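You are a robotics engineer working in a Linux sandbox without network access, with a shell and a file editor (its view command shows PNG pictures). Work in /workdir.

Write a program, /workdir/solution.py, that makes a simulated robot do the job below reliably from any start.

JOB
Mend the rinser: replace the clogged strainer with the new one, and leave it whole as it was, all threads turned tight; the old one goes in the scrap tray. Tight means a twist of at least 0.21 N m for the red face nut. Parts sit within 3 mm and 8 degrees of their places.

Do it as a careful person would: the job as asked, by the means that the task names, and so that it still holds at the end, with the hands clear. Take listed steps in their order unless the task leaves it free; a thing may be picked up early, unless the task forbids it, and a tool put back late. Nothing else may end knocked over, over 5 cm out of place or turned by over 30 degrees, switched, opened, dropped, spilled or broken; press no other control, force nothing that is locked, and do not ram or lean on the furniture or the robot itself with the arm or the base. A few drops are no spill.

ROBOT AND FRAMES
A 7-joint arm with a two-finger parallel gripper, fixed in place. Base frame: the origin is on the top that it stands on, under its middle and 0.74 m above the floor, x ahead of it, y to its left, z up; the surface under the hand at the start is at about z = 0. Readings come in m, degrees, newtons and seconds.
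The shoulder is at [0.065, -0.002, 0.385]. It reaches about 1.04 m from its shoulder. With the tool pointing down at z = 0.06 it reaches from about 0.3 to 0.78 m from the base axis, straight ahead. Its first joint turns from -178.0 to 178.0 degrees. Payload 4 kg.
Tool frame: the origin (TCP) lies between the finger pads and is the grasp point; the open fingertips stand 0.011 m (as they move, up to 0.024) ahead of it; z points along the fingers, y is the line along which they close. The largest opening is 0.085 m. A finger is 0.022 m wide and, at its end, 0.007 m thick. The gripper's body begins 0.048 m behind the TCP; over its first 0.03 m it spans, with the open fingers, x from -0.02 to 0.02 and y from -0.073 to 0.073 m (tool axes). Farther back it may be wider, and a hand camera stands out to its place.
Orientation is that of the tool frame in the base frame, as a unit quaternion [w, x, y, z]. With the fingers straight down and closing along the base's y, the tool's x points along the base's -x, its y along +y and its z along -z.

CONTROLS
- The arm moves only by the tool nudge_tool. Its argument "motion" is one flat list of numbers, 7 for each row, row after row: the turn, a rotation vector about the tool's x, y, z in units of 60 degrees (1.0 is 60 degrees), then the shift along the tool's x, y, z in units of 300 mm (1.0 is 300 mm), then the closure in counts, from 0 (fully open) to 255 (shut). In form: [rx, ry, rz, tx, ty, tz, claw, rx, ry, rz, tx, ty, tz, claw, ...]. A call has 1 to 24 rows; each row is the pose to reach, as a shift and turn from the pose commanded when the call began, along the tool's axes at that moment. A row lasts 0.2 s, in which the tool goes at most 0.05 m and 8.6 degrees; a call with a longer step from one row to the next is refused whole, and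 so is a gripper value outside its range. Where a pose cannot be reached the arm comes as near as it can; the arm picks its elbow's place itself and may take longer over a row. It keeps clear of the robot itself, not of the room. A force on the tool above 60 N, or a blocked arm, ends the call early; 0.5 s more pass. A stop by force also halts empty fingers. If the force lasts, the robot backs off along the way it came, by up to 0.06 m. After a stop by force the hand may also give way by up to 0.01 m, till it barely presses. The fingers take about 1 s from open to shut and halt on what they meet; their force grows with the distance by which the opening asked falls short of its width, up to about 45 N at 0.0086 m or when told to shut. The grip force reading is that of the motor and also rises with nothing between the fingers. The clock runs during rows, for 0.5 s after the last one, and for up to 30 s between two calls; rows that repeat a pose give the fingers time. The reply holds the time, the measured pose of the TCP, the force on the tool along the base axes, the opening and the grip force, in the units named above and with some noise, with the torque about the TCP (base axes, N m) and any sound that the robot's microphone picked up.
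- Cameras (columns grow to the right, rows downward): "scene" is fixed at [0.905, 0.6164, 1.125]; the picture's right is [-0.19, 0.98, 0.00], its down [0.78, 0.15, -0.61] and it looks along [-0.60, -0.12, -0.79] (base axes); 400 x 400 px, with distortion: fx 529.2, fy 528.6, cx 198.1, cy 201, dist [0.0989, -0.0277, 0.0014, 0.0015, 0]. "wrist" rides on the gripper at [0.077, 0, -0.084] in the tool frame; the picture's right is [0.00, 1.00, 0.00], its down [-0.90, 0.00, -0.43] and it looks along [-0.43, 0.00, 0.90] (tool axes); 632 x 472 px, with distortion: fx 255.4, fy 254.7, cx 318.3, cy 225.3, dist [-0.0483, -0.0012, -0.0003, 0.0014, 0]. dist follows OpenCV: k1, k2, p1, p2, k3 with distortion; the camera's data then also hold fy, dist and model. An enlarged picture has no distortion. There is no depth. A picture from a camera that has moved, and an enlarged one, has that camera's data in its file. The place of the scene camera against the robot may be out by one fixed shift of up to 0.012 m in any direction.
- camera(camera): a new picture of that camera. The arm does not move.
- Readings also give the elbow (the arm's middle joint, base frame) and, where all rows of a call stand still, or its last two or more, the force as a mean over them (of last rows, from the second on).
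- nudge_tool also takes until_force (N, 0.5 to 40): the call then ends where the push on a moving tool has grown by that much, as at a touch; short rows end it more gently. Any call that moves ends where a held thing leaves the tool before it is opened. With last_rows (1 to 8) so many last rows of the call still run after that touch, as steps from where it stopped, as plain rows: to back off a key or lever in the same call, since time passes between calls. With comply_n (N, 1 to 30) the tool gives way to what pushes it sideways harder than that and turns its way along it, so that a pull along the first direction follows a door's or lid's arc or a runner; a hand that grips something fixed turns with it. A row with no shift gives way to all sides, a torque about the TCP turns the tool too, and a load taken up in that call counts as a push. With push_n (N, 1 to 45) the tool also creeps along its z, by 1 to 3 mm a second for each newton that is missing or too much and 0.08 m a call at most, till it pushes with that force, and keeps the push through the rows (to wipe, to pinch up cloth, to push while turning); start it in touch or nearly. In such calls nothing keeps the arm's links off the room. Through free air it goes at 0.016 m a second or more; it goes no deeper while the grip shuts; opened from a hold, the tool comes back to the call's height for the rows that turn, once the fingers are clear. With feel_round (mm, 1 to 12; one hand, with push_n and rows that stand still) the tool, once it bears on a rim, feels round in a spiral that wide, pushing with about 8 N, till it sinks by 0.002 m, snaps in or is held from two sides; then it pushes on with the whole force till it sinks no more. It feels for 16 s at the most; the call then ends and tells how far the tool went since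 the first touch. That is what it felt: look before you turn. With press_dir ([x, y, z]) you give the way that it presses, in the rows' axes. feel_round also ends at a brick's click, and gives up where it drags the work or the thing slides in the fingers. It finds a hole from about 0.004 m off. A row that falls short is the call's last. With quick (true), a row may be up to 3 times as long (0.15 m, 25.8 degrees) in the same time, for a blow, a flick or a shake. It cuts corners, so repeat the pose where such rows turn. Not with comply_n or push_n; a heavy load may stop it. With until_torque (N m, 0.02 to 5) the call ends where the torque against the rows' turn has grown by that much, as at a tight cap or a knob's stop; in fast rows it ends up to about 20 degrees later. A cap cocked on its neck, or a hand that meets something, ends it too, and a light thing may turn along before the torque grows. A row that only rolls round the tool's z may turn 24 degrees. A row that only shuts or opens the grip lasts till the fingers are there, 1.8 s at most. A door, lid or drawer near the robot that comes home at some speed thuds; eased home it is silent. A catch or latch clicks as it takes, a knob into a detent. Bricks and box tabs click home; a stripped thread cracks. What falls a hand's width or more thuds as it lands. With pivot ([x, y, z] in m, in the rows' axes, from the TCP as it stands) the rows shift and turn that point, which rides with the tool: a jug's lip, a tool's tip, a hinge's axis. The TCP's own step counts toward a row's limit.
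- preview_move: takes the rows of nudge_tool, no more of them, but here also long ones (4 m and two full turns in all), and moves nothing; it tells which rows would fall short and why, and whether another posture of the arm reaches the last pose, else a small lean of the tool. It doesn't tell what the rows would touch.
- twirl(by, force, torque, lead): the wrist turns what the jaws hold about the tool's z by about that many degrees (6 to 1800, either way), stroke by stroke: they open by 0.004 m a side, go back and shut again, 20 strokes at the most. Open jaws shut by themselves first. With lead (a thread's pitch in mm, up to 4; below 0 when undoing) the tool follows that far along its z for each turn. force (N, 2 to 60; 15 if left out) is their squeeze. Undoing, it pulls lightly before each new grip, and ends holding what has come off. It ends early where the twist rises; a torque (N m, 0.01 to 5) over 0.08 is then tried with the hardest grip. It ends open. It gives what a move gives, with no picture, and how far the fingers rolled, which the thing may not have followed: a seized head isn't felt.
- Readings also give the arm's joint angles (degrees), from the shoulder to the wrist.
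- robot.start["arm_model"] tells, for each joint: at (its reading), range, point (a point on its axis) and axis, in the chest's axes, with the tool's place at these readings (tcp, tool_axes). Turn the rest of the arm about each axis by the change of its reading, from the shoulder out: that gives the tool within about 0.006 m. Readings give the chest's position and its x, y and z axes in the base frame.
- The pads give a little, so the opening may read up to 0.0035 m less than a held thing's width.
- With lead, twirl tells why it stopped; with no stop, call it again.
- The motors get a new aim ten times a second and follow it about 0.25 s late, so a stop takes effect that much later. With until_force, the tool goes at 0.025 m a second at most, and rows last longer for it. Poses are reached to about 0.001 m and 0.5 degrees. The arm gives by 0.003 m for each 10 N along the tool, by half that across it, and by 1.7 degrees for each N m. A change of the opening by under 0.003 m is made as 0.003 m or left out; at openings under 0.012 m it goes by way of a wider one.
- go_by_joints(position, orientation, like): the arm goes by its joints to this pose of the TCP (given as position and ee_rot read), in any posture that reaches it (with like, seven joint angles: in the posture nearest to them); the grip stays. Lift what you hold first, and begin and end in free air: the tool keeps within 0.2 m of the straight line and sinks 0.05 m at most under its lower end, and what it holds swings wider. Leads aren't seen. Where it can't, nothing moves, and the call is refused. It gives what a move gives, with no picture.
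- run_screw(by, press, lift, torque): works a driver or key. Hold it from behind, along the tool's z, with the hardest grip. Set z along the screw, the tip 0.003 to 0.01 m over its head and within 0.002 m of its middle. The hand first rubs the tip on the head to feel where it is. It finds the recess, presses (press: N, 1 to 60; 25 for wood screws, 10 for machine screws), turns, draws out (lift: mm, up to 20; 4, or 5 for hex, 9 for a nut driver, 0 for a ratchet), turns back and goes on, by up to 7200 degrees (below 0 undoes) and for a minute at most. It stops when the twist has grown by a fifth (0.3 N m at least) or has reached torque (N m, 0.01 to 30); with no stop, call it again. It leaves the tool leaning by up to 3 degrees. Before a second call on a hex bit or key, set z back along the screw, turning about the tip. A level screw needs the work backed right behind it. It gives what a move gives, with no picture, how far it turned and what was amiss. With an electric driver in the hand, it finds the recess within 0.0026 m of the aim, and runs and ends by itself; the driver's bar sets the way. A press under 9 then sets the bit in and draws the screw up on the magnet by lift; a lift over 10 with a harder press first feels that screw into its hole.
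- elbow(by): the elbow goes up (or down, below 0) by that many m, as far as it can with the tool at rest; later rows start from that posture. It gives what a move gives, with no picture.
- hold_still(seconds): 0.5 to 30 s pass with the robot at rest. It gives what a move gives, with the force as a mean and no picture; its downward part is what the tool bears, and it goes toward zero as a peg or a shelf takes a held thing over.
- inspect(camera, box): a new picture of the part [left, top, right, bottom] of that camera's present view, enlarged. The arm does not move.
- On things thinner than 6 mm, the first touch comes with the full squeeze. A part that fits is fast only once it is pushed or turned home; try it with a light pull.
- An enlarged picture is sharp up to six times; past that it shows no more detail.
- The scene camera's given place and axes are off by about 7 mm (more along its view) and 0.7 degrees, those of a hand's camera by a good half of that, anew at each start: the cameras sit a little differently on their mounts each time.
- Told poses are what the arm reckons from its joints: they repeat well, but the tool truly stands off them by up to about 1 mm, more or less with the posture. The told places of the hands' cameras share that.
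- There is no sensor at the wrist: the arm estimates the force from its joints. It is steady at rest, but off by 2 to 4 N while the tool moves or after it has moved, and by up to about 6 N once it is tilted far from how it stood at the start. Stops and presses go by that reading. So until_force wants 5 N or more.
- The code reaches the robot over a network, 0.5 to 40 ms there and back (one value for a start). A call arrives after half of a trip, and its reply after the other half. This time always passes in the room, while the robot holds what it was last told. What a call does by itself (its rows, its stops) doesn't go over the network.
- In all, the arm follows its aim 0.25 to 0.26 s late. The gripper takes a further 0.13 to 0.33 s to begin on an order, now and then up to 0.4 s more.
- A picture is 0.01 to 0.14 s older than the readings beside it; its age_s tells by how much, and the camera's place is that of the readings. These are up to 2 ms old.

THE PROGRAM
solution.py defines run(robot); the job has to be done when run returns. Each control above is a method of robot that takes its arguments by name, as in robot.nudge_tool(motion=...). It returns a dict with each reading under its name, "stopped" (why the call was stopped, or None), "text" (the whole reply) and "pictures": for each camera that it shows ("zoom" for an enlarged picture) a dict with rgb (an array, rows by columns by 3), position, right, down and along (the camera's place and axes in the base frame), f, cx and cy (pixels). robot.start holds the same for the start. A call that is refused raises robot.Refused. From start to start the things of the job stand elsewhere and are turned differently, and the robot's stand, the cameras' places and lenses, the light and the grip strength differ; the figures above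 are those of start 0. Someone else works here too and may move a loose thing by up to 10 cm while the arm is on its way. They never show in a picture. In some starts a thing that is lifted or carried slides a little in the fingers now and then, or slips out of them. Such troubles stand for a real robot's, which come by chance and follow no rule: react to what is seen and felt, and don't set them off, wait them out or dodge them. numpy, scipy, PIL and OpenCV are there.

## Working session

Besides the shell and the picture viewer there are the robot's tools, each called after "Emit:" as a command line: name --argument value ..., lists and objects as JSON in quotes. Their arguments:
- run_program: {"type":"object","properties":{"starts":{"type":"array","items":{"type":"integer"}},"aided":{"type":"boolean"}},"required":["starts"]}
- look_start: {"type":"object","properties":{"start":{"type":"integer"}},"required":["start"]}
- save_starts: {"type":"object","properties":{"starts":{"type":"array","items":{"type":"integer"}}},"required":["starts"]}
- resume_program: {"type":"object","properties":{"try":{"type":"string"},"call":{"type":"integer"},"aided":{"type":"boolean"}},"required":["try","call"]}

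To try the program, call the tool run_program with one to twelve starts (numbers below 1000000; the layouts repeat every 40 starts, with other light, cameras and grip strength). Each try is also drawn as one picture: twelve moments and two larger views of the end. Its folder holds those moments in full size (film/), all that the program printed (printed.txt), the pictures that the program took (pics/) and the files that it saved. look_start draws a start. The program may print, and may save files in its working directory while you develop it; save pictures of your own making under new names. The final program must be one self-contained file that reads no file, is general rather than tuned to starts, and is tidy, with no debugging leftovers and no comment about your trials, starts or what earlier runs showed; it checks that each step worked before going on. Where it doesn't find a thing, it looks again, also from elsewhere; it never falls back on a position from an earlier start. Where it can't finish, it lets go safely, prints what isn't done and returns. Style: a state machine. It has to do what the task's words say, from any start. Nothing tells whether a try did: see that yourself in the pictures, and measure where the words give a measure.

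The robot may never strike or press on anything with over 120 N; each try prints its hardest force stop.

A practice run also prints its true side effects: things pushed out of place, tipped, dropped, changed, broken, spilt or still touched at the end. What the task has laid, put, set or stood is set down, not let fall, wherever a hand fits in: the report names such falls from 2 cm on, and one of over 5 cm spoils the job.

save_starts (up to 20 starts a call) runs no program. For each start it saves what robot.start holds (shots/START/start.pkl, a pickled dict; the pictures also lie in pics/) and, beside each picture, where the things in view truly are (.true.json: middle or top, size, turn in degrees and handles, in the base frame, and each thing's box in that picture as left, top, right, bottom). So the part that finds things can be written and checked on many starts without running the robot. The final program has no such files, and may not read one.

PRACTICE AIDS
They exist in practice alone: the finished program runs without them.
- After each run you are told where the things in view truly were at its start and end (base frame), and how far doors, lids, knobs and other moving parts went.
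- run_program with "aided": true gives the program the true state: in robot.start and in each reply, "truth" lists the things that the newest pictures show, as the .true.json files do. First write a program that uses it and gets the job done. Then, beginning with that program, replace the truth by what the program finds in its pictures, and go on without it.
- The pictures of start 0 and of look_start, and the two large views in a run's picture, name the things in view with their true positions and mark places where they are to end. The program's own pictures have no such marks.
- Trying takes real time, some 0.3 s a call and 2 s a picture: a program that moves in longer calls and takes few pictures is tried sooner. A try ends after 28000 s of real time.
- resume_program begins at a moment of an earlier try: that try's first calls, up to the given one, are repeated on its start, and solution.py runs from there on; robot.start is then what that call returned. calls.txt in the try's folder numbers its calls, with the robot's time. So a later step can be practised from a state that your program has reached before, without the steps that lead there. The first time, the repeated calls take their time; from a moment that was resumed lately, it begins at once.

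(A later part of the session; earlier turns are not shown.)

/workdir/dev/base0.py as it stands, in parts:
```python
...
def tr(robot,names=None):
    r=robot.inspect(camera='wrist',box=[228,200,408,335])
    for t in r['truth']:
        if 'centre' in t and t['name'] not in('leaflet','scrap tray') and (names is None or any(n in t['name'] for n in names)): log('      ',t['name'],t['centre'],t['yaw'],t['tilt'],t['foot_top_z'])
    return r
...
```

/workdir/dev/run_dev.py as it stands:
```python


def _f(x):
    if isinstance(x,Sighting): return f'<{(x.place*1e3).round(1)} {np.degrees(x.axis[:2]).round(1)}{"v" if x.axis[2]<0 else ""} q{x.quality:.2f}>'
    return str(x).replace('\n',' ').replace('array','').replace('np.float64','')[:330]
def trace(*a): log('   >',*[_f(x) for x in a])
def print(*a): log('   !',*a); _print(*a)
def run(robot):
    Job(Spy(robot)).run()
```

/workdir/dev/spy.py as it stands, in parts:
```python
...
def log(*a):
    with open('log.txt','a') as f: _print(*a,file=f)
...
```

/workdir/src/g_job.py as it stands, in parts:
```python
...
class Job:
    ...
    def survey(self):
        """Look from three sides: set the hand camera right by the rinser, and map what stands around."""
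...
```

Emit:
run_program --starts '[1,2,3,4,6,7,8,9,10,11]' --aided true

```text
start 1: the program ran to its end; ended at 425 s after 258 calls; force stops 0; side effects: none; picture: runs/019_start1/film.png
truly, at the start (base frame, m): new strainer middle [0.3, 0.753, 0.007], turned -69.0 degrees; blue bumper ring middle [0.184, 0.665, 0.116], turned 45.0 degrees; white spray face middle [0.184, 0.665, 0.129], turned 45.0 degrees; red face nut middle [0.184, 0.665, 0.144], turned 45.0 degrees; scrap tray top [-0.007, 0.46, 0.004], turned 45.0 degrees; scrap tray middle [-0.007, 0.46, 0.013], turned 45.0 degrees
truly, at the end (base frame, m): blue bumper ring middle [0.184, 0.666, 0.115], turned 45.0 degrees; white spray face middle [0.183, 0.665, 0.129], turned 45.0 degrees; red face nut middle [0.184, 0.665, 0.144], turned -109.0 degrees; clogged strainer middle [-0.007, 0.458, 0.011], turned 64.0 degrees; scrap tray top [-0.007, 0.46, 0.004], turned 45.0 degrees; leaflet middle [0.042, 0.838, 0.133], turned 48.0 degrees; scrap tray middle [-0.007, 0.46, 0.013], turned 45.0 degrees
the rinser is mended

start 2: the program ran to its end; ended at 481 s after 277 calls; force stops 0; side effects: none; picture: runs/019_start2/film.png
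truly, at the start (base frame, m): new strainer middle [0.007, -0.457, 0.007], turned -23.0 degrees; blue bumper ring middle [0.113, -0.523, 0.116], turned 135.0 degrees; white spray face middle [0.113, -0.523, 0.129], turned 135.0 degrees; red face nut middle [0.113, -0.523, 0.144], turned 135.0 degrees; scrap tray top [0.318, -0.714, 0.004], turned 135.0 degrees
truly, at the end (base frame, m): blue bumper ring middle [0.114, -0.523, 0.115], turned 130.0 degrees; white spray face middle [0.114, -0.523, 0.129], turned 127.0 degrees; red face nut middle [0.113, -0.523, 0.144], turned -100.0 degrees; clogged strainer middle [0.317, -0.711, 0.011], turned 154.0 degrees; scrap tray top [0.319, -0.715, 0.004], turned 135.0 degrees; leaflet middle [0.029, -0.7, 0.133], turned 141.0 degrees; scrap tray middle [0.319, -0.715, 0.013], turned 135.0 degrees
put_on: the face nut doesn't go onto the stem
the rinser is mended

start 3: the program ran to its end; ended at 222 s after 225 calls; force stops 0; side effects: clogged strainer is still touched; picture: runs/019_start3/film.png
truly, at the start (base frame, m): new strainer middle [0.184, 0.506, 0.007], turned 52.0 degrees; blue bumper ring middle [0.255, 0.665, 0.116], turned 45.0 degrees; white spray face middle [0.255, 0.665, 0.129], turned 45.0 degrees; red face nut middle [0.255, 0.665, 0.144], turned 45.0 degrees; scrap tray top [0.064, 0.46, 0.004], turned 45.0 degrees
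truly, at the end (base frame, m): new strainer middle [0.184, 0.506, 0.007], turned 52.0 degrees; blue bumper ring middle [0.366, 0.597, 0.011], turned -41.0 degrees; white spray face middle [0.366, 0.597, 0.025], turned -41.0 degrees; red face nut middle [0.286, 0.538, 0.009], turned 41.0 degrees; clogged strainer middle [0.091, 0.434, 0.184], turned 100.0 degrees; scrap tray top [0.064, 0.46, 0.004], turned 45.0 degrees; scrap tray middle [0.064, 0.46, 0.013], turned 45.0 degrees; brass thumb nut middle [-0.144, 0.196, 0.009], turned 45.0 degrees; brass thumb nut middle [-0.194, 0.238, 0.009], turned 45.0 degrees; leaflet middle [0.165, 0.832, 0.133], turned 55.0 degrees; red tube clamp middle [-0.127, 0.12, 0.011], turned 45.0 degrees
discard: the arm didn't get through: out of reach
discard: the arm didn't get through: out of reach
discard: the arm didn't get through: out of reach
discard: the arm didn't get through: out of reach
discard: the arm didn't get through: out of reach
discard: the arm didn't get through: out of reach
not done: put the clogged strainer in the scrap tray; fit the new strainer; fit the bumper ring with the spray face; screw the face nut on tight

start 4: the program ran to its end; ended at 408 s after 256 calls; force stops 0; side effects: none; picture: runs/019_start4/film.png
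truly, at the start (base frame, m): new strainer middle [0.267, 0.555, 0.007], turned 61.0 degrees; blue bumper ring middle [0.34, 0.4, 0.116], turned -90.0 degrees; white spray face middle [0.34, 0.4, 0.129], turned -90.0 degrees; red face nut middle [0.34, 0.4, 0.144], turned -90.0 degrees; scrap tray top [0.33, 0.68, 0.004], turned -90.0 degrees; leaflet middle [0.503, 0.47, 0.133], turned -90.0 degrees
truly, at the end (base frame, m): blue bumper ring middle [0.341, 0.401, 0.115], turned -91.0 degrees; white spray face middle [0.34, 0.4, 0.129], turned -91.0 degrees; red face nut middle [0.34, 0.4, 0.144], turned 128.0 degrees; clogged strainer middle [0.329, 0.679, 0.011], turned -76.0 degrees; scrap tray top [0.33, 0.68, 0.004], turned -90.0 degrees; leaflet middle [0.503, 0.47, 0.133], turned -90.0 degrees; scrap tray middle [0.33, 0.68, 0.013], turned -90.0 degrees
the rinser is mended

start 6: the program ran to its end; ended at 549 s after 612 calls; force stops 0; side effects: valve thumb nut is still touched; picture: runs/019_start6/film.png
truly, at the start (base frame, m): new strainer middle [0.703, 0.231, 0.007], turned 1.0 degrees; blue bumper ring middle [0.55, 0.34, 0.116], turned 0.0 degrees; white spray face middle [0.55, 0.34, 0.129], turned 0.0 degrees; red face nut middle [0.55, 0.34, 0.144], turned 0.0 degrees; scrap tray top [0.27, 0.33, 0.004], turned 0.0 degrees; scrap tray middle [0.27, 0.33, 0.013], turned 0.0 degrees
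truly, at the end (base frame, m): blue bumper ring middle [0.551, 0.34, 0.116], turned 1.0 degrees; white spray face middle [0.551, 0.34, 0.13], turned 1.0 degrees; red face nut middle [0.448, 0.219, 0.186], turned -77.0 degrees; clogged strainer middle [0.27, 0.329, 0.011], turned 22.0 degrees; scrap tray top [0.27, 0.33, 0.004], turned 0.0 degrees; scrap tray middle [0.27, 0.33, 0.013], turned 0.0 degrees; leaflet middle [0.424, 0.539, 0.133], turned -3.0 degrees
the face nut slipped out; looking for it
park: no bare place on the table
park: no bare place on the table
park: no bare place on the table
park: no bare place on the table
park: no bare place on the table
the face nut slipped out; looking for it
put_on: no way there for the arm
put_on: no way there for the arm
put_on: no way there for the arm
put_on: no way there for the arm
put_on: no way there for the arm
put_on: no way there for the arm
put_on: no way there for the arm
put_on: no way there for the arm
put_on: no way there for the arm
put_on: no way there for the arm
not done: screw the face nut on tight

start 7: the program ran to its end; ended at 415 s after 258 calls; force stops 0; side effects: none; picture: runs/019_start7/film.png
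truly, at the start (base frame, m): new strainer middle [0.386, 0.708, 0.007], turned 89.0 degrees; blue bumper ring middle [0.255, 0.594, 0.116], turned 45.0 degrees; white spray face middle [0.255, 0.594, 0.129], turned 45.0 degrees; red face nut middle [0.255, 0.594, 0.144], turned 45.0 degrees; scrap tray top [0.064, 0.389, 0.004], turned 45.0 degrees; scrap tray middle [0.064, 0.389, 0.013], turned 45.0 degrees
truly, at the end (base frame, m): blue bumper ring middle [0.255, 0.594, 0.115], turned 45.0 degrees; white spray face middle [0.255, 0.594, 0.129], turned 45.0 degrees; red face nut middle [0.255, 0.594, 0.144], turned -104.0 degrees; clogged strainer middle [0.064, 0.388, 0.011], turned 63.0 degrees; scrap tray top [0.064, 0.389, 0.004], turned 45.0 degrees; leaflet middle [0.148, 0.771, 0.133], turned 45.0 degrees; scrap tray middle [0.064, 0.389, 0.013], turned 45.0 degrees
the rinser is mended

start 8: the program ran to its end; ended at 428 s after 258 calls; force stops 0; side effects: none; picture: runs/019_start8/film.png
truly, at the start (base frame, m): new strainer middle [0.3, 0.703, 0.007], turned -45.0 degrees; blue bumper ring middle [0.219, 0.629, 0.116], turned 45.0 degrees; white spray face middle [0.219, 0.629, 0.129], turned 45.0 degrees; red face nut middle [0.219, 0.629, 0.144], turned 45.0 degrees; scrap tray top [0.028, 0.424, 0.004], turned 45.0 degrees; scrap tray middle [0.028, 0.424, 0.013], turned 45.0 degrees
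truly, at the end (base frame, m): blue bumper ring middle [0.219, 0.631, 0.115], turned 44.0 degrees; white spray face middle [0.219, 0.63, 0.129], turned 44.0 degrees; red face nut middle [0.219, 0.629, 0.144], turned 168.0 degrees; clogged strainer middle [0.028, 0.424, 0.011], turned 64.0 degrees; scrap tray top [0.028, 0.424, 0.004], turned 45.0 degrees; leaflet middle [-0.023, 0.705, 0.133], turned 45.0 degrees; scrap tray middle [0.028, 0.424, 0.013], turned 45.0 degrees
the rinser is mended

start 9: the program ran to its end; ended at 412 s after 257 calls; force stops 0; side effects: none; picture: runs/019_start9/film.png
truly, at the start (base frame, m): new strainer middle [0.55, 0.159, 0.007], turned 59.0 degrees; blue bumper ring middle [0.523, 0.042, 0.116], turned -135.0 degrees; white spray face middle [0.523, 0.042, 0.129], turned -135.0 degrees; red face nut middle [0.523, 0.042, 0.144], turned -135.0 degrees; scrap tray top [0.714, 0.247, 0.004], turned -135.0 degrees; leaflet middle [0.605, -0.144, 0.133], turned -146.0 degrees
truly, at the end (base frame, m): blue bumper ring middle [0.523, 0.043, 0.115], turned -135.0 degrees; white spray face middle [0.523, 0.042, 0.129], turned -136.0 degrees; red face nut middle [0.523, 0.042, 0.144], turned 85.0 degrees; clogged strainer middle [0.713, 0.247, 0.011], turned -115.0 degrees; scrap tray top [0.714, 0.247, 0.004], turned -135.0 degrees; leaflet middle [0.605, -0.144, 0.133], turned -146.0 degrees; scrap tray middle [0.714, 0.247, 0.013], turned -135.0 degrees
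the rinser is mended

start 10: the program ran to its end; ended at 533 s after 284 calls; force stops 0; side effects: none; picture: runs/019_start10/film.png
truly, at the start (base frame, m): new strainer middle [0.726, 0.12, 0.007], turned -17.0 degrees; blue bumper ring middle [0.6, 0.34, 0.116], turned 0.0 degrees; white spray face middle [0.6, 0.34, 0.129], turned 0.0 degrees; red face nut middle [0.6, 0.34, 0.144], turned 0.0 degrees; scrap tray top [0.32, 0.33, 0.004], turned 0.0 degrees
truly, at the end (base frame, m): blue bumper ring middle [0.599, 0.34, 0.115], turned -1.0 degrees; white spray face middle [0.6, 0.34, 0.129], turned 29.0 degrees; red face nut middle [0.6, 0.34, 0.144], turned 118.0 degrees; clogged strainer middle [0.318, 0.33, 0.011], turned 5.0 degrees; scrap tray top [0.32, 0.33, 0.004], turned 0.0 degrees; leaflet middle [0.567, 0.5, 0.133], turned 2.0 degrees; scrap tray middle [0.32, 0.33, 0.013], turned 0.0 degrees
put_on: the bumper ring doesn't go onto the stem
the rinser is mended

start 11: the program ran to its end; ended at 435 s after 267 calls; force stops 0; side effects: none; picture: runs/019_start11/film.png
truly, at the start (base frame, m): new strainer middle [0.378, 0.609, 0.007], turned -118.0 degrees; blue bumper ring middle [0.254, 0.594, 0.116], turned 45.0 degrees; white spray face middle [0.254, 0.594, 0.129], turned 45.0 degrees; red face nut middle [0.254, 0.594, 0.144], turned 45.0 degrees; scrap tray top [0.064, 0.389, 0.004], turned 45.0 degrees; scrap tray middle [0.064, 0.389, 0.013], turned 45.0 degrees; leaflet middle [0.122, 0.704, 0.133], turned 45.0 degrees
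truly, at the end (base frame, m): blue bumper ring middle [0.254, 0.594, 0.115], turned 44.0 degrees; white spray face middle [0.254, 0.594, 0.129], turned 45.0 degrees; red face nut middle [0.254, 0.594, 0.144], turned 173.0 degrees; clogged strainer middle [0.064, 0.388, 0.011], turned 126.0 degrees; scrap tray top [0.064, 0.389, 0.004], turned 45.0 degrees; leaflet middle [0.116, 0.712, 0.133], turned 43.0 degrees; scrap tray middle [0.064, 0.389, 0.013], turned 45.0 degrees
discard: something is in the way of the clogged strainer
the rinser is mended
```

```bash
cd /workdir; cat > tools/tr.sh <<'E'
#!/bin/bash
# tr.sh RUN [from-pattern] : traces on one line
sed -n "/${2:-FIND_RINSER}/,\$p" /workdir/runs/$1/log.txt | grep '   [>!]\|feel_round' | sed -E "s/ +/ /g; s/\[ /[/g; s/^ > //; s/.press_dir.*t=/ t=/; s/\{.push_n[^t]*//; s/^aim.*//; s/^survey.*//" | grep . | cut -c1-100 | uniq | awk '{printf "%s; ", $0} END{print ""}' | cut -c1-${3:-2500}
E
chmod +x tools/tr.sh; tools/tr.sh 019_start6 UNSCREW 2600; for n in $(grep -n "slipped out" runs/019_start6/log.txt | cut -d: -f1); do sed -n "$((n-4)),$((n+4))p" runs/019_start6/log.txt | cut -c1-260 | sed 's/ +/ /g'; done
```

```text
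UNSCREW face nut; PARK face nut;  ! the face nut slipped out; looking for it; SEARCH face nut; PICK_UP face nut; seen <[507.7 264.8 -1.4] [-0. -0.] q0.79>; seen <[507.3 264.8 -3. ] [0. -0.] q0.60>; PARK face nut;  ! park: no bare place on the table; PARK face nut;  ! park: no bare place on the table; PARK face nut;  ! park: no bare place on the table; PARK face nut;  ! park: no bare place on the table; PARK face nut;  ! park: no bare place on the table; PARK face nut;  ! the face nut slipped out; looking for it; SEARCH face nut; PICK_UP face nut; seen <[378.8 155.9 -2.4] [0. 0.] q0.88>; seen <[378. 155.6 -4.4] [-0. 0.] q0.94>; PARK face nut; hold <[-0.8 0.5 31. ] [1.2 -0.8]v q0.74>; LIFT_OFF bumper ring; PARK bumper ring; hold <[-0.4 -0.2 29.7] [-1.4 0. ]v q0.84>; LIFT_OFF clogged strainer; DISCARD clogged strainer; hold <[3.3 1.7 17.5] [9.1 -0.3]v q0.32>; PICK_UP new strainer; seen <[703.2 231.5 0.2] [-0. 0.] q1.00>; seen <[703.4 231.8 -0. ] [0. 0.] q1.00>; PUT_ON new strainer; tip <[550.4 340.1 146.5] [-0. -0.] q1.00> [0.0003 0.0002 -0. ]; hold <[0.1 0.1 26.8] [1. 0.2]v q0.71>; hold <[-0.1 0.1 26.9] [0.6 0.4]v q0.72>; depth [0.0003 0. -0.0004]; rests <[551.1 340.7 105.2] [1.9 1.2] q0.76>; PICK_UP bumper ring; seen <[561.4 209.5 -0.6] [0. 0.] q1.00>; seen <[561.2 209.6 -0.2] [0. 0.] q1.00>; PUT_ON bumper ring; tip <[550.4 339.8 146.5] [-0. -0.] q1.00> [0.0003 -0. -0. ]; hold <[-2.7 0.2 30.5] [9.9 0.4]v q0.70>; face <[513.1 314.2 173.9] [0.4 0.3] q1.00> [0.0027 0.0017 0.0215]; hold <[-0.7 -0.6 29.4] [2.1 -0.3]v q0.71>; face <[550.1 340.6 153.3] [-0.4 0.1] q1.00> [0.0009 0.0006 0.0199]; depth [-0.0003 0. -0.0032]; rests <[550.7 340. 122.7] [-0.1 -0. ] q1.00>; PICK_UP face nut; seen <[448.6 218.2 -2.5] [0. 0.] q0.85>; seen <[448.7 218.5 -3.8] [0. 0.] q0.81>; PUT_ON face nut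;  ! put_on: no way there for the arm; PUT_ON face nut;  ! put_on: no way there for the arm; PUT_ON face nut;  ! put_on: no way there for the arm; PUT_ON face nut;  ! put_on: no way there for the arm; PUT_ON face nut;  ! put_on: no way there for the arm; PUT_ON face nut;  ! put_on: no way there for the arm; PUT_ON face nut;  ! put_on: no way there for the arm; PUT_ON face nut;  ! put_on: no way there for the arm; PUT_ON face nut;  ! put_on: no way there for the arm; PUT_ON face nut;  ! put_on: no way there for the arm; GIVE_UP face nut;  ! not done: screw the face nut on tight; 
#83 pic14 camera wrist new[0.703,0.231,0.007]/0 bum[0.55,0.34,0.116]/0 spr[0.55,0.34,0.13]/0 fac[0.443,0.265,0.18]/0
#84 nudge4  t=138.9 [0.4436 0.2661 0.0633] sp=135 ln=[ 0.1 -0.1] F=[-0.7, -2.0, 2.5] Tz=-0.12 op=0.0259 gf=1 j3=-34 j7=93  
#85 pic15 inspect wrist new[0.703,0.231,0.007]/0 bum[0.55,0.34,0.116]/0 spr[0.55,0.34,0.13]/0 fac[0.463,0.266,0.02]/103
#86 hold_ {'seconds': 0.5} t=140.5 [0.4434 0.2656 0.0633] sp=135 ln=[ 0.1 -0. ] F=[-0.4, -1.5, 2.1] Tz=-0.16 op=0.0 gf=32 j3=-34 j7=93  
   ! the face nut slipped out; looking for it
   > SEARCH face nut
#87 nudge1  t=142.6 [0.4434 0.2656 0.0633] sp=135 ln=[ 0.1 -0. ] F=[-0.4, -1.5, 2.1] Tz=-0.17 op=0.0853 gf=0 j3=-34 j7=93  
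#88 nudge4  t=144.1 [0.4436 0.2656 0.2002] sp=135 ln=[ 0.1 -0.1] F=[-0.5, -1.2, 1.0] Tz=-0.06 op=0.0853 gf=0 j3=-46 j7=103  
#89 pic16 camera wrist new[0.703,0.231,0.007]/0 bum[0.55,0.34,0.116]/0 spr[0.55,0.34,0.13]/0 fac[0.507,0.264,0.009]/180
   ! park: no bare place on the table
   > PARK face nut
#452 preview every row is in reach
#453 nudge13  t=386.2 [0.4285 0.2388 0.2001] sp=15 ln=[ 20.6 -19.2] F=[-0.4, -2.7, -1.7] Tz=-0.2 op=0.0 gf=25 j3=-92 j7=113 STOP in row 11: the held thing left the tool; the commanded pose is now the measured on ['heard: thud']
   ! the face nut slipped out; looking for it
   > SEARCH face nut
#454 nudge1  t=388.1 [0.4281 0.2389 0.1998] sp=15 ln=[ 20.6 -19.2] F=[0.1, -2.0, -1.0] Tz=-0.18 op=0.0853 gf=0 j3=-92 j7=113  
#455 pic135 camera wrist new[0.703,0.231,0.007]/0 bum[0.55,0.34,0.116]/0 spr[0.55,0.34,0.13]/0 fac[0.378,0.155,0.009]/180
   > PICK_UP face nut
```

```bash
cd /workdir; wc -l src/* dev/*; cat build.sh; ls runs | tail -20
```

```text
   73 src/a_head.py
  132 src/b_view.py
  134 src/c_fit.py
  206 src/d_arm.py
  122 src/e_room.py
  172 src/f_hand.py
  371 src/g_job.py
   57 dev/base0.py
   33 dev/exp1.py
    9 dev/run_dev.py
   33 dev/spy.py
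 1342 total
#!/bin/bash
cd /workdir; cat src/[a-y]_*.py dev/spy.py dev/run_dev.py > solution.py; python3 -m pyflakes solution.py 2>/dev/null | head; python3 -m py_compile solution.py
015_start2
015_start5
016_start0
017_start14
017_start32
017_start9
018_start0
018_start18
018_start2
018_start5
019_start1
019_start10
019_start11
019_start2
019_start3
019_start4
019_start6
019_start7
019_start8
019_start9
```

```bash
cd /workdir; cat src/a_head.py src/b_view.py src/c_fit.py
```

```text
"""Mend the rinser: swap its clogged strainer for the new one and tighten it up again.

The rinser is a stack on an upright threaded stem: strainer, bumper ring, spray face, face nut.
Lengths are in metres and angles in degrees, in the robot's base frame unless said otherwise.
"""
from collections import Counter
from copy import copy
from dataclasses import dataclass
from enum import Enum, auto
from functools import cached_property
from itertools import chain, combinations, islice, product

import cv2
import numpy as np
from scipy.optimize import least_squares
from scipy.spatial.transform import Rotation

UP = np.array([0.0, 0.0, 1.0])


@dataclass(frozen=True)
class Part:
    """A round part. Its place is the middle of its foot; heights count from there."""
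    name: str
    colour: str
    width: float
    height: float
    seat: float      # height of its foot on the closed rinser
    tips: float      # height to which the fingertips come down its side
    outline: tuple   # (radius, height) circles that span the patch of its colour


NUT = Part("face nut", "red", 0.028, 0.017, 0.1356, 0.0048,
           ((0.01343, 0.0044), (0.0136, 0.0162), (0.01286, 0.017)))
FACE = Part("spray face", "white", 0.045, 0.013, 0.1226, 0.005,
            ((0.0225, 0.0), (0.0225, 0.013)))
RING = Part("bumper ring", "blue", 0.058, 0.021, 0.1052, 0.004,
            ((0.0289, -0.0002), (0.029, 0.0195), (0.0274, 0.021)))
OLD = Part("clogged strainer", "brown", 0.034, 0.014, 0.1052, 0.0025,
           ((0.0162, 0.0), (0.01688, 0.0007), (0.01688, 0.0133), (0.0162, 0.014)))
NEW = Part("new strainer", "green", 0.034, 0.014, 0.1052, 0.0025,
           ((0.0162, 0.0), (0.01688, 0.0007), (0.01688, 0.0133), (0.0162, 0.014)))
STEM = Part("stem's tip", "brass", 0.008, 0.0, 0.1465, 0.0,
            ((0.004, -0.006), (0.004, -0.0008), (0.0032, 0.0)))
RIDE = FACE.seat - RING.seat    # the face's foot over the ring's, when it lies on the ring
TRAY_SIZE = np.array([0.12, 0.10, 0.025])
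TRAY_FLOOR = 0.004
PITCH = 0.00125


def unit(v):
    return v / np.linalg.norm(v, axis=-1, keepdims=True)


def turn(vector):
    """Rotation matrix of a rotation vector given in degrees."""
    return Rotation.from_rotvec(np.array(vector, float), degrees=True).as_matrix()


def heading(angle):
    return np.array([np.cos(np.radians(angle)), np.sin(np.radians(angle)), 0.0])


def at_height(place, z):
    return np.array([place[0], place[1], z], float)


def circles(place, axis, outline, count=48):
    """Points on coaxial (radius, height) circles about an axis through a place."""
    first = unit(np.cross(axis, [1.0, 0, 0] if abs(axis[0]) < 0.9 else [0, 1.0, 0]))
    angles = np.linspace(0, 2 * np.pi, count, endpoint=False)[:, None]
    round_ = np.cos(angles) * first + np.sin(angles) * np.cross(axis, first)
    return np.vstack([place + height * axis + radius * round_ for radius, height in outline])


# ---------------------------------------------------------------- pictures

HUES = {"red": (-3, 24, 0.28), "blue": (128, 35, 0.25), "green": (212, 32, 0.25),
        "yellow": (280, 20, 0.7), "brass": (284, 22, 0.42), "brown": (303, 25, 0.22)}


class Camera:
    """A camera's lens and place. Its axes are the columns right, down and along."""

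    def __init__(self, picture):
        self.position = np.array(picture["position"], float)
        axes = np.array([picture["right"], picture["down"], picture["along"]], float).T
        self.axes = Rotation.from_matrix(axes).as_matrix()
        self.f = picture["f"]
        self.lens = np.array([[self.f, 0, picture["cx"]], [0, picture.get("fy", self.f), picture["cy"]], [0, 0, 1]])
        self.dist = np.array(picture.get("dist", np.zeros(5)), float)
        self.size = np.array(np.shape(picture["rgb"])[1::-1])

    def placed(self, position, axes):
        other = copy(self)
        other.position, other.axes = position, axes
        return other

    def corrected(self, error):
        """The same with a mounting error (shift, then turn, in its own axes) put right."""
        return self.placed(self.position + self.axes @ error[:3], self.axes @ turn(error[3:]))

    def pixels(self, points):
        local = (np.atleast_2d(points) - self.position) @ self.axes
        flat = local[:, :2] / np.maximum(local[:, 2:], 1e-3)
        if self.dist.any():
            k1, k2, p1, p2, k3 = self.dist
            x, y = np.clip(flat, -1.7, 1.7).T
            rr = x * x + y * y
            gain = 1 + rr * (k1 + rr * (k2 + rr * k3))
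            flat = np.stack([x * gain + 2 * p1 * x * y + p2 * (rr + 2 * x * x),
                             y * gain + 2 * p2 * x * y + p1 * (rr + 2 * y * y)], axis=1)
        return flat * self.lens[[0, 1], [0, 1]] + self.lens[:2, 2]

    def rays(self, pixels):
        flat = cv2.undistortPoints(np.array(pixels, float).reshape(-1, 1, 2), self.lens, self.dist).reshape(-1, 2)
        return unit(np.c_[flat, np.ones(len(flat))] @ self.axes.T)

    def on_level(self, pixels, z):
        """Where the pixels' rays meet the level z."""
        rays = self.rays(pixels)
        return self.position + rays * (z - self.position[2]) / np.minimum(rays[:, 2:], -1e-3)

    def shows(self, pixels, border=0):
        return np.all((pixels >= border) & (pixels <= self.size - 1 - border), axis=-1)


class View(Camera):
    """A picture, with its colours freed from the camera's colour cast."""

    def __init__(self, picture, cast=None):
        super().__init__(picture)
        self.rgb = np.asarray(picture["rgb"], np.float32)
        self.grey = self.rgb.mean(axis=2)
        self.smooth = cv2.GaussianBlur(self.rgb, (0, 0), 0.7)
        logs = np.log(self.smooth + 8)
        chroma = logs[..., [0, 2]] - logs[..., [1]]
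        self.cast = np.median(chroma[self.grey > 50], axis=0) if cast is None else cast
        self.redness, self.blueness = np.moveaxis(chroma - self.cast, 2, 0)

    @cached_property
    def busy(self):
        """Pixels that can't be plain table: edges, strong colours and dark things."""
        shade = np.log(cv2.GaussianBlur(self.grey, (0, 0), 1.3) + 25)
        edges = abs(shade - cv2.GaussianBlur(shade, (0, 0), 3)) > 0.025
        return edges | (np.hypot(self.redness, self.blueness) > 0.3) | (self.grey < 0.3 * np.median(self.grey))

    def sample(self, image, pixels):
        """An image's values at a grid of pixels."""
        return cv2.remap(image, np.asarray(pixels, np.float32), None, cv2.INTER_LINEAR,
                         borderMode=cv2.BORDER_REPLICATE)

    def mask(self, colour):
        """Pixels of a colour, told by their hue and the depth of their tint."""
        hue, spread, least = HUES[colour]
        tint = self.redness + 1j * self.blueness
        return (abs(np.angle(tint * np.exp(-1j * np.radians(hue)), deg=True)) < spread) & (abs(tint) > least)

    def blobs(self, colour, least=6):
        """Pixel lists of the connected patches of a colour."""
        count, labels, stats, _ = cv2.connectedComponentsWithStats(self.mask(colour).astype(np.uint8))
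        return [np.argwhere(labels == i)[:, ::-1].astype(float)
                for i in range(1, count) if stats[i, cv2.CC_STAT_AREA] >= least]

    def hull(self, pixels):
        """Mask of the convex hull of some pixels."""
        canvas = np.zeros(self.grey.shape, np.uint8)
        corners = np.round(np.clip(pixels, -5000, 5000) * 16).astype(np.int32)
        return cv2.fillConvexPoly(canvas, cv2.convexHull(corners), 1, shift=4) > 0

    def stencil(self, points):
        return self.hull(self.pixels(points))


def body(part, place, axis=UP):
    return circles(place, axis, ((part.width / 2, 0.0), (part.width / 2, part.height)))


def overlap(seen, expected, window):
    return (seen & expected & window).sum() / max(((seen | expected) & window).sum(), 1)


def spot_rinsers(view):
    """(likeness, place) of what looks like the closed rinser, the best first."""
    found = []
    red, blue = view.mask("red"), view.mask("blue")
    for blob in view.blobs("red", 12):
        place = at_height(view.on_level(blob.mean(axis=0), NUT.seat + 0.011)[0], 0)
        nut, face, ring = (view.stencil(circles(place + p.seat * UP, UP, p.outline)) for p in (NUT, FACE, RING))
        face &= ~view.stencil(circles(place + RING.seat * UP, UP, RING.outline[:1])) | view.stencil(
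            circles(place + RING.seat * UP, UP, ((FACE.width / 2, RING.height), (FACE.width / 2, 0.031))))
        window = view.stencil(circles(place, UP, ((0.038, 0.108), (0.038, 0.15))))
        found.append((overlap(red, nut, window) * overlap(blue, ring & ~face & ~nut, window), place))
    return sorted(found, key=lambda item: -item[0])


def spot_parts(view, part):
    """(likeness, place) of what looks like the part standing on the table, the best first."""
    found = []
    for blob in view.blobs(part.colour, 12):
        filled = view.hull(blob)
        if len(blob) > 0.25 * filled.sum():
            place = at_height(view.on_level(np.argwhere(filled).mean(axis=0)[::-1], part.height / 2)[0], 0)
            found.append((overlap(filled, view.stencil(body(part, place)), True), place))
    return sorted(found, key=lambda item: -item[0])


# ---------------------------------------------------------------- measuring round things

AROUND = np.array([heading(angle)[:2] for angle in range(0, 360, 5)])


@dataclass(frozen=True, eq=False)
class Sighting:
    """Where a part is, which way its axis points, and the share of its outline that bore this out."""
    place: np.ndarray
    axis: np.ndarray
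    quality: float = 1.0

    @property
    def tilt(self):
        return np.degrees(np.arccos(np.clip(self.axis[2], -1, 1)))


class Outline:
    """The edge of a part's silhouette in one view, measured across it in all directions."""

    def __init__(self, view, part, guess, reach):
        self.view, self.part = view, part
        self.scale = view.f / np.linalg.norm(guess.place - view.position)
        points = view.pixels(circles(guess.place, guess.axis, part.outline))
        outmost = np.argmax(points @ AROUND.T, axis=0)
        wanted = view.shows(points[outmost], 2)
        if part is STEM:
            wanted &= outmost >= len(points) // len(part.outline)
        if part is RING:
            face = view.pixels(circles(guess.place + RIDE * guess.axis, guess.axis, FACE.outline))
            wanted &= (face @ AROUND.T).max(axis=0) < (points @ AROUND.T).max(axis=0) - 0.0015 * self.scale
        self.expected = max(len(AROUND) // 2, wanted.sum())
        starts, normals = points[outmost][wanted], AROUND[wanted]
        steps = self.find_steps(starts, normals, reach * self.scale)
        seen = ~np.isnan(steps)
        self.normals = normals[seen]
        self.extents = (starts[seen] * self.normals).sum(axis=1) + steps[seen]

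    def find_steps(self, starts, normals, reach):
        """How far out along each normal the part's colour ends for the last time; nan where it doesn't."""
        if not len(starts):
            return np.zeros(0)
        band = 2 * int(np.clip(0.0005 * self.scale, 2, 6))
        along = np.arange(-int(2 * reach) - band - 6, int(2 * reach) + band + 7) / 2
        lines = starts[:, None] + along[:, None] * normals[:, None]
        inside = self.view.sample(self.view.mask(self.part.colour).astype(np.float32), lines)
        kernel = np.r_[np.ones(band), 0, -np.ones(band)] / band
        drop = cv2.filter2D(inside, -1, kernel[None], borderType=cv2.BORDER_REPLICATE)
        drop[:, abs(along) > reach + 1] = 0
        slope = np.linalg.norm(np.gradient(self.view.sample(self.view.smooth, lines), axis=1), axis=2)
        steps = np.full(len(starts), np.nan)
        for line in np.flatnonzero(drop.max(axis=1) > 0.7):
            last = np.flatnonzero(drop[line] > 0.7)[-1]
            last += np.argmax(drop[line, last - band:last + 1]) - band
            near = slice(last - 5, last + 6)
            weight = np.maximum(slope[line, near] - 0.5 * slope[line, near].max(), 0) + 1e-9
            steps[line] = np.average(along[near], weights=weight)
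        return steps

    def misfit(self, sighting, camera=None):
        """By how much the edge lies outside that of a part so placed, in units of its usual scatter."""
        points = (camera or self.view).pixels(circles(sighting.place, sighting.axis, self.part.outline, 90))
        return (self.extents - (points @ self.normals.T).max(axis=0)) / max(0.00012 * self.scale, 0.4)


class Holes:
    """The spray holes of the face in one view."""
    COUNT, CIRCLE, LEVEL = 18, 0.0182, 0.0125

    def __init__(self, view, part, guess, reach):
        self.view, self.expected = view, self.COUNT
        scale = view.f / np.linalg.norm(guess.place - view.position)
        grey = view.smooth.mean(axis=2)
        disc = cv2.getStructuringElement(cv2.MORPH_ELLIPSE, (int(0.0017 * scale) * 2 + 1,) * 2)
        around = cv2.morphologyEx(grey, cv2.MORPH_CLOSE, disc)
        dark = (grey < 0.72 * around) & (np.hypot(view.redness, view.blueness) < 0.45)
        _, _, stats, middles = cv2.connectedComponentsWithStats(dark.astype(np.uint8))
        area, span = stats[:, cv2.CC_STAT_AREA], stats[:, 2:4].max(axis=1)
        self.pixels = middles[(area > (0.0007 * scale) ** 2) & (span < 0.0028 * scale) & (area > 0.4 * span ** 2)]
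        self.pixels = self.pixels[abs(self.misfit(guess)) < reach / 0.0001]

    def misfit(self, sighting, camera=None):
        if not len(self.pixels):
            return np.zeros(0)
        camera = camera or self.view
        rays, middle = camera.rays(self.pixels), sighting.place + self.LEVEL * sighting.axis
        hits = camera.position + rays * ((middle - camera.position) @ sighting.axis / (rays @ sighting.axis))[:, None]
        return (np.linalg.norm(hits - middle, axis=1) - self.CIRCLE) / 0.0001


def measure(view, part, guess, slack, tilt=0.01, reach=0.008, axes=np.eye(3)):
    """Fit a part to its picture. Slack and tilt tell how far the guess may be out along and about the axes.

    The search for the part's marks begins within reach of where the guess puts them.
    """
    def sighting(change, quality=0.0):
        return Sighting(guess.place + axes @ (change[:3] * slack), turn(axes @ (change[3:] * tilt)) @ guess.axis,
                        quality)

    def costs(change):
        errors = marks.misfit(sighting(change))
        return np.r_[np.sign(errors) * soft * np.sqrt(np.log1p((errors / soft) ** 2)) / 2, change]

    change = np.zeros(6)
    for distance in (reach, reach / 2, 0.002, 0.001):
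        marks = (Holes if part is FACE else Outline)(view, part, sighting(change), distance)
        soft = distance / 0.0007
        change = least_squares(costs, change, max_nfev=20).x
    return sighting(change, (abs(marks.misfit(sighting(change))) < 3).sum() / marks.expected)


def calibrate(views, stem):
    """The hand camera's mounting error and the stem's place, from views of the closed rinser."""
    def costs(change):
        gaps = [camera.position + camera.axes @ local - at_height(stem[:2] + change[6:], FACE.seat)
                for camera, local in ((view.corrected(change[:6]), local) for view, local in seen)]
        return np.r_[np.ravel(gaps) / 0.0004, change[:6] / [0.003, 0.003, 0.008, 0.25, 0.25, 0.25]]

    change = np.zeros(8)
    for slack in (0.01, 0.003):
        seen = []
        for view in views:
            camera = view.corrected(change[:6])
            nut = measure(camera, NUT, Sighting(at_height(stem[:2] + change[6:], NUT.seat), UP), slack)
            face = measure(camera, FACE, Sighting(at_height(nut.place, nut.place[2] + FACE.seat - NUT.seat), UP),
                           0.002, reach=0.003)
            if nut.quality > 0.5 and face.quality > 0.4:
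                seen.append((view, (face.place - camera.position) @ camera.axes))
        if len(seen) < 3:
            return None
        change = least_squares(costs, change, x_scale="jac", loss="soft_l1", f_scale=2).x
    return change[:6], at_height(stem[:2] + change[6:], 0)
```

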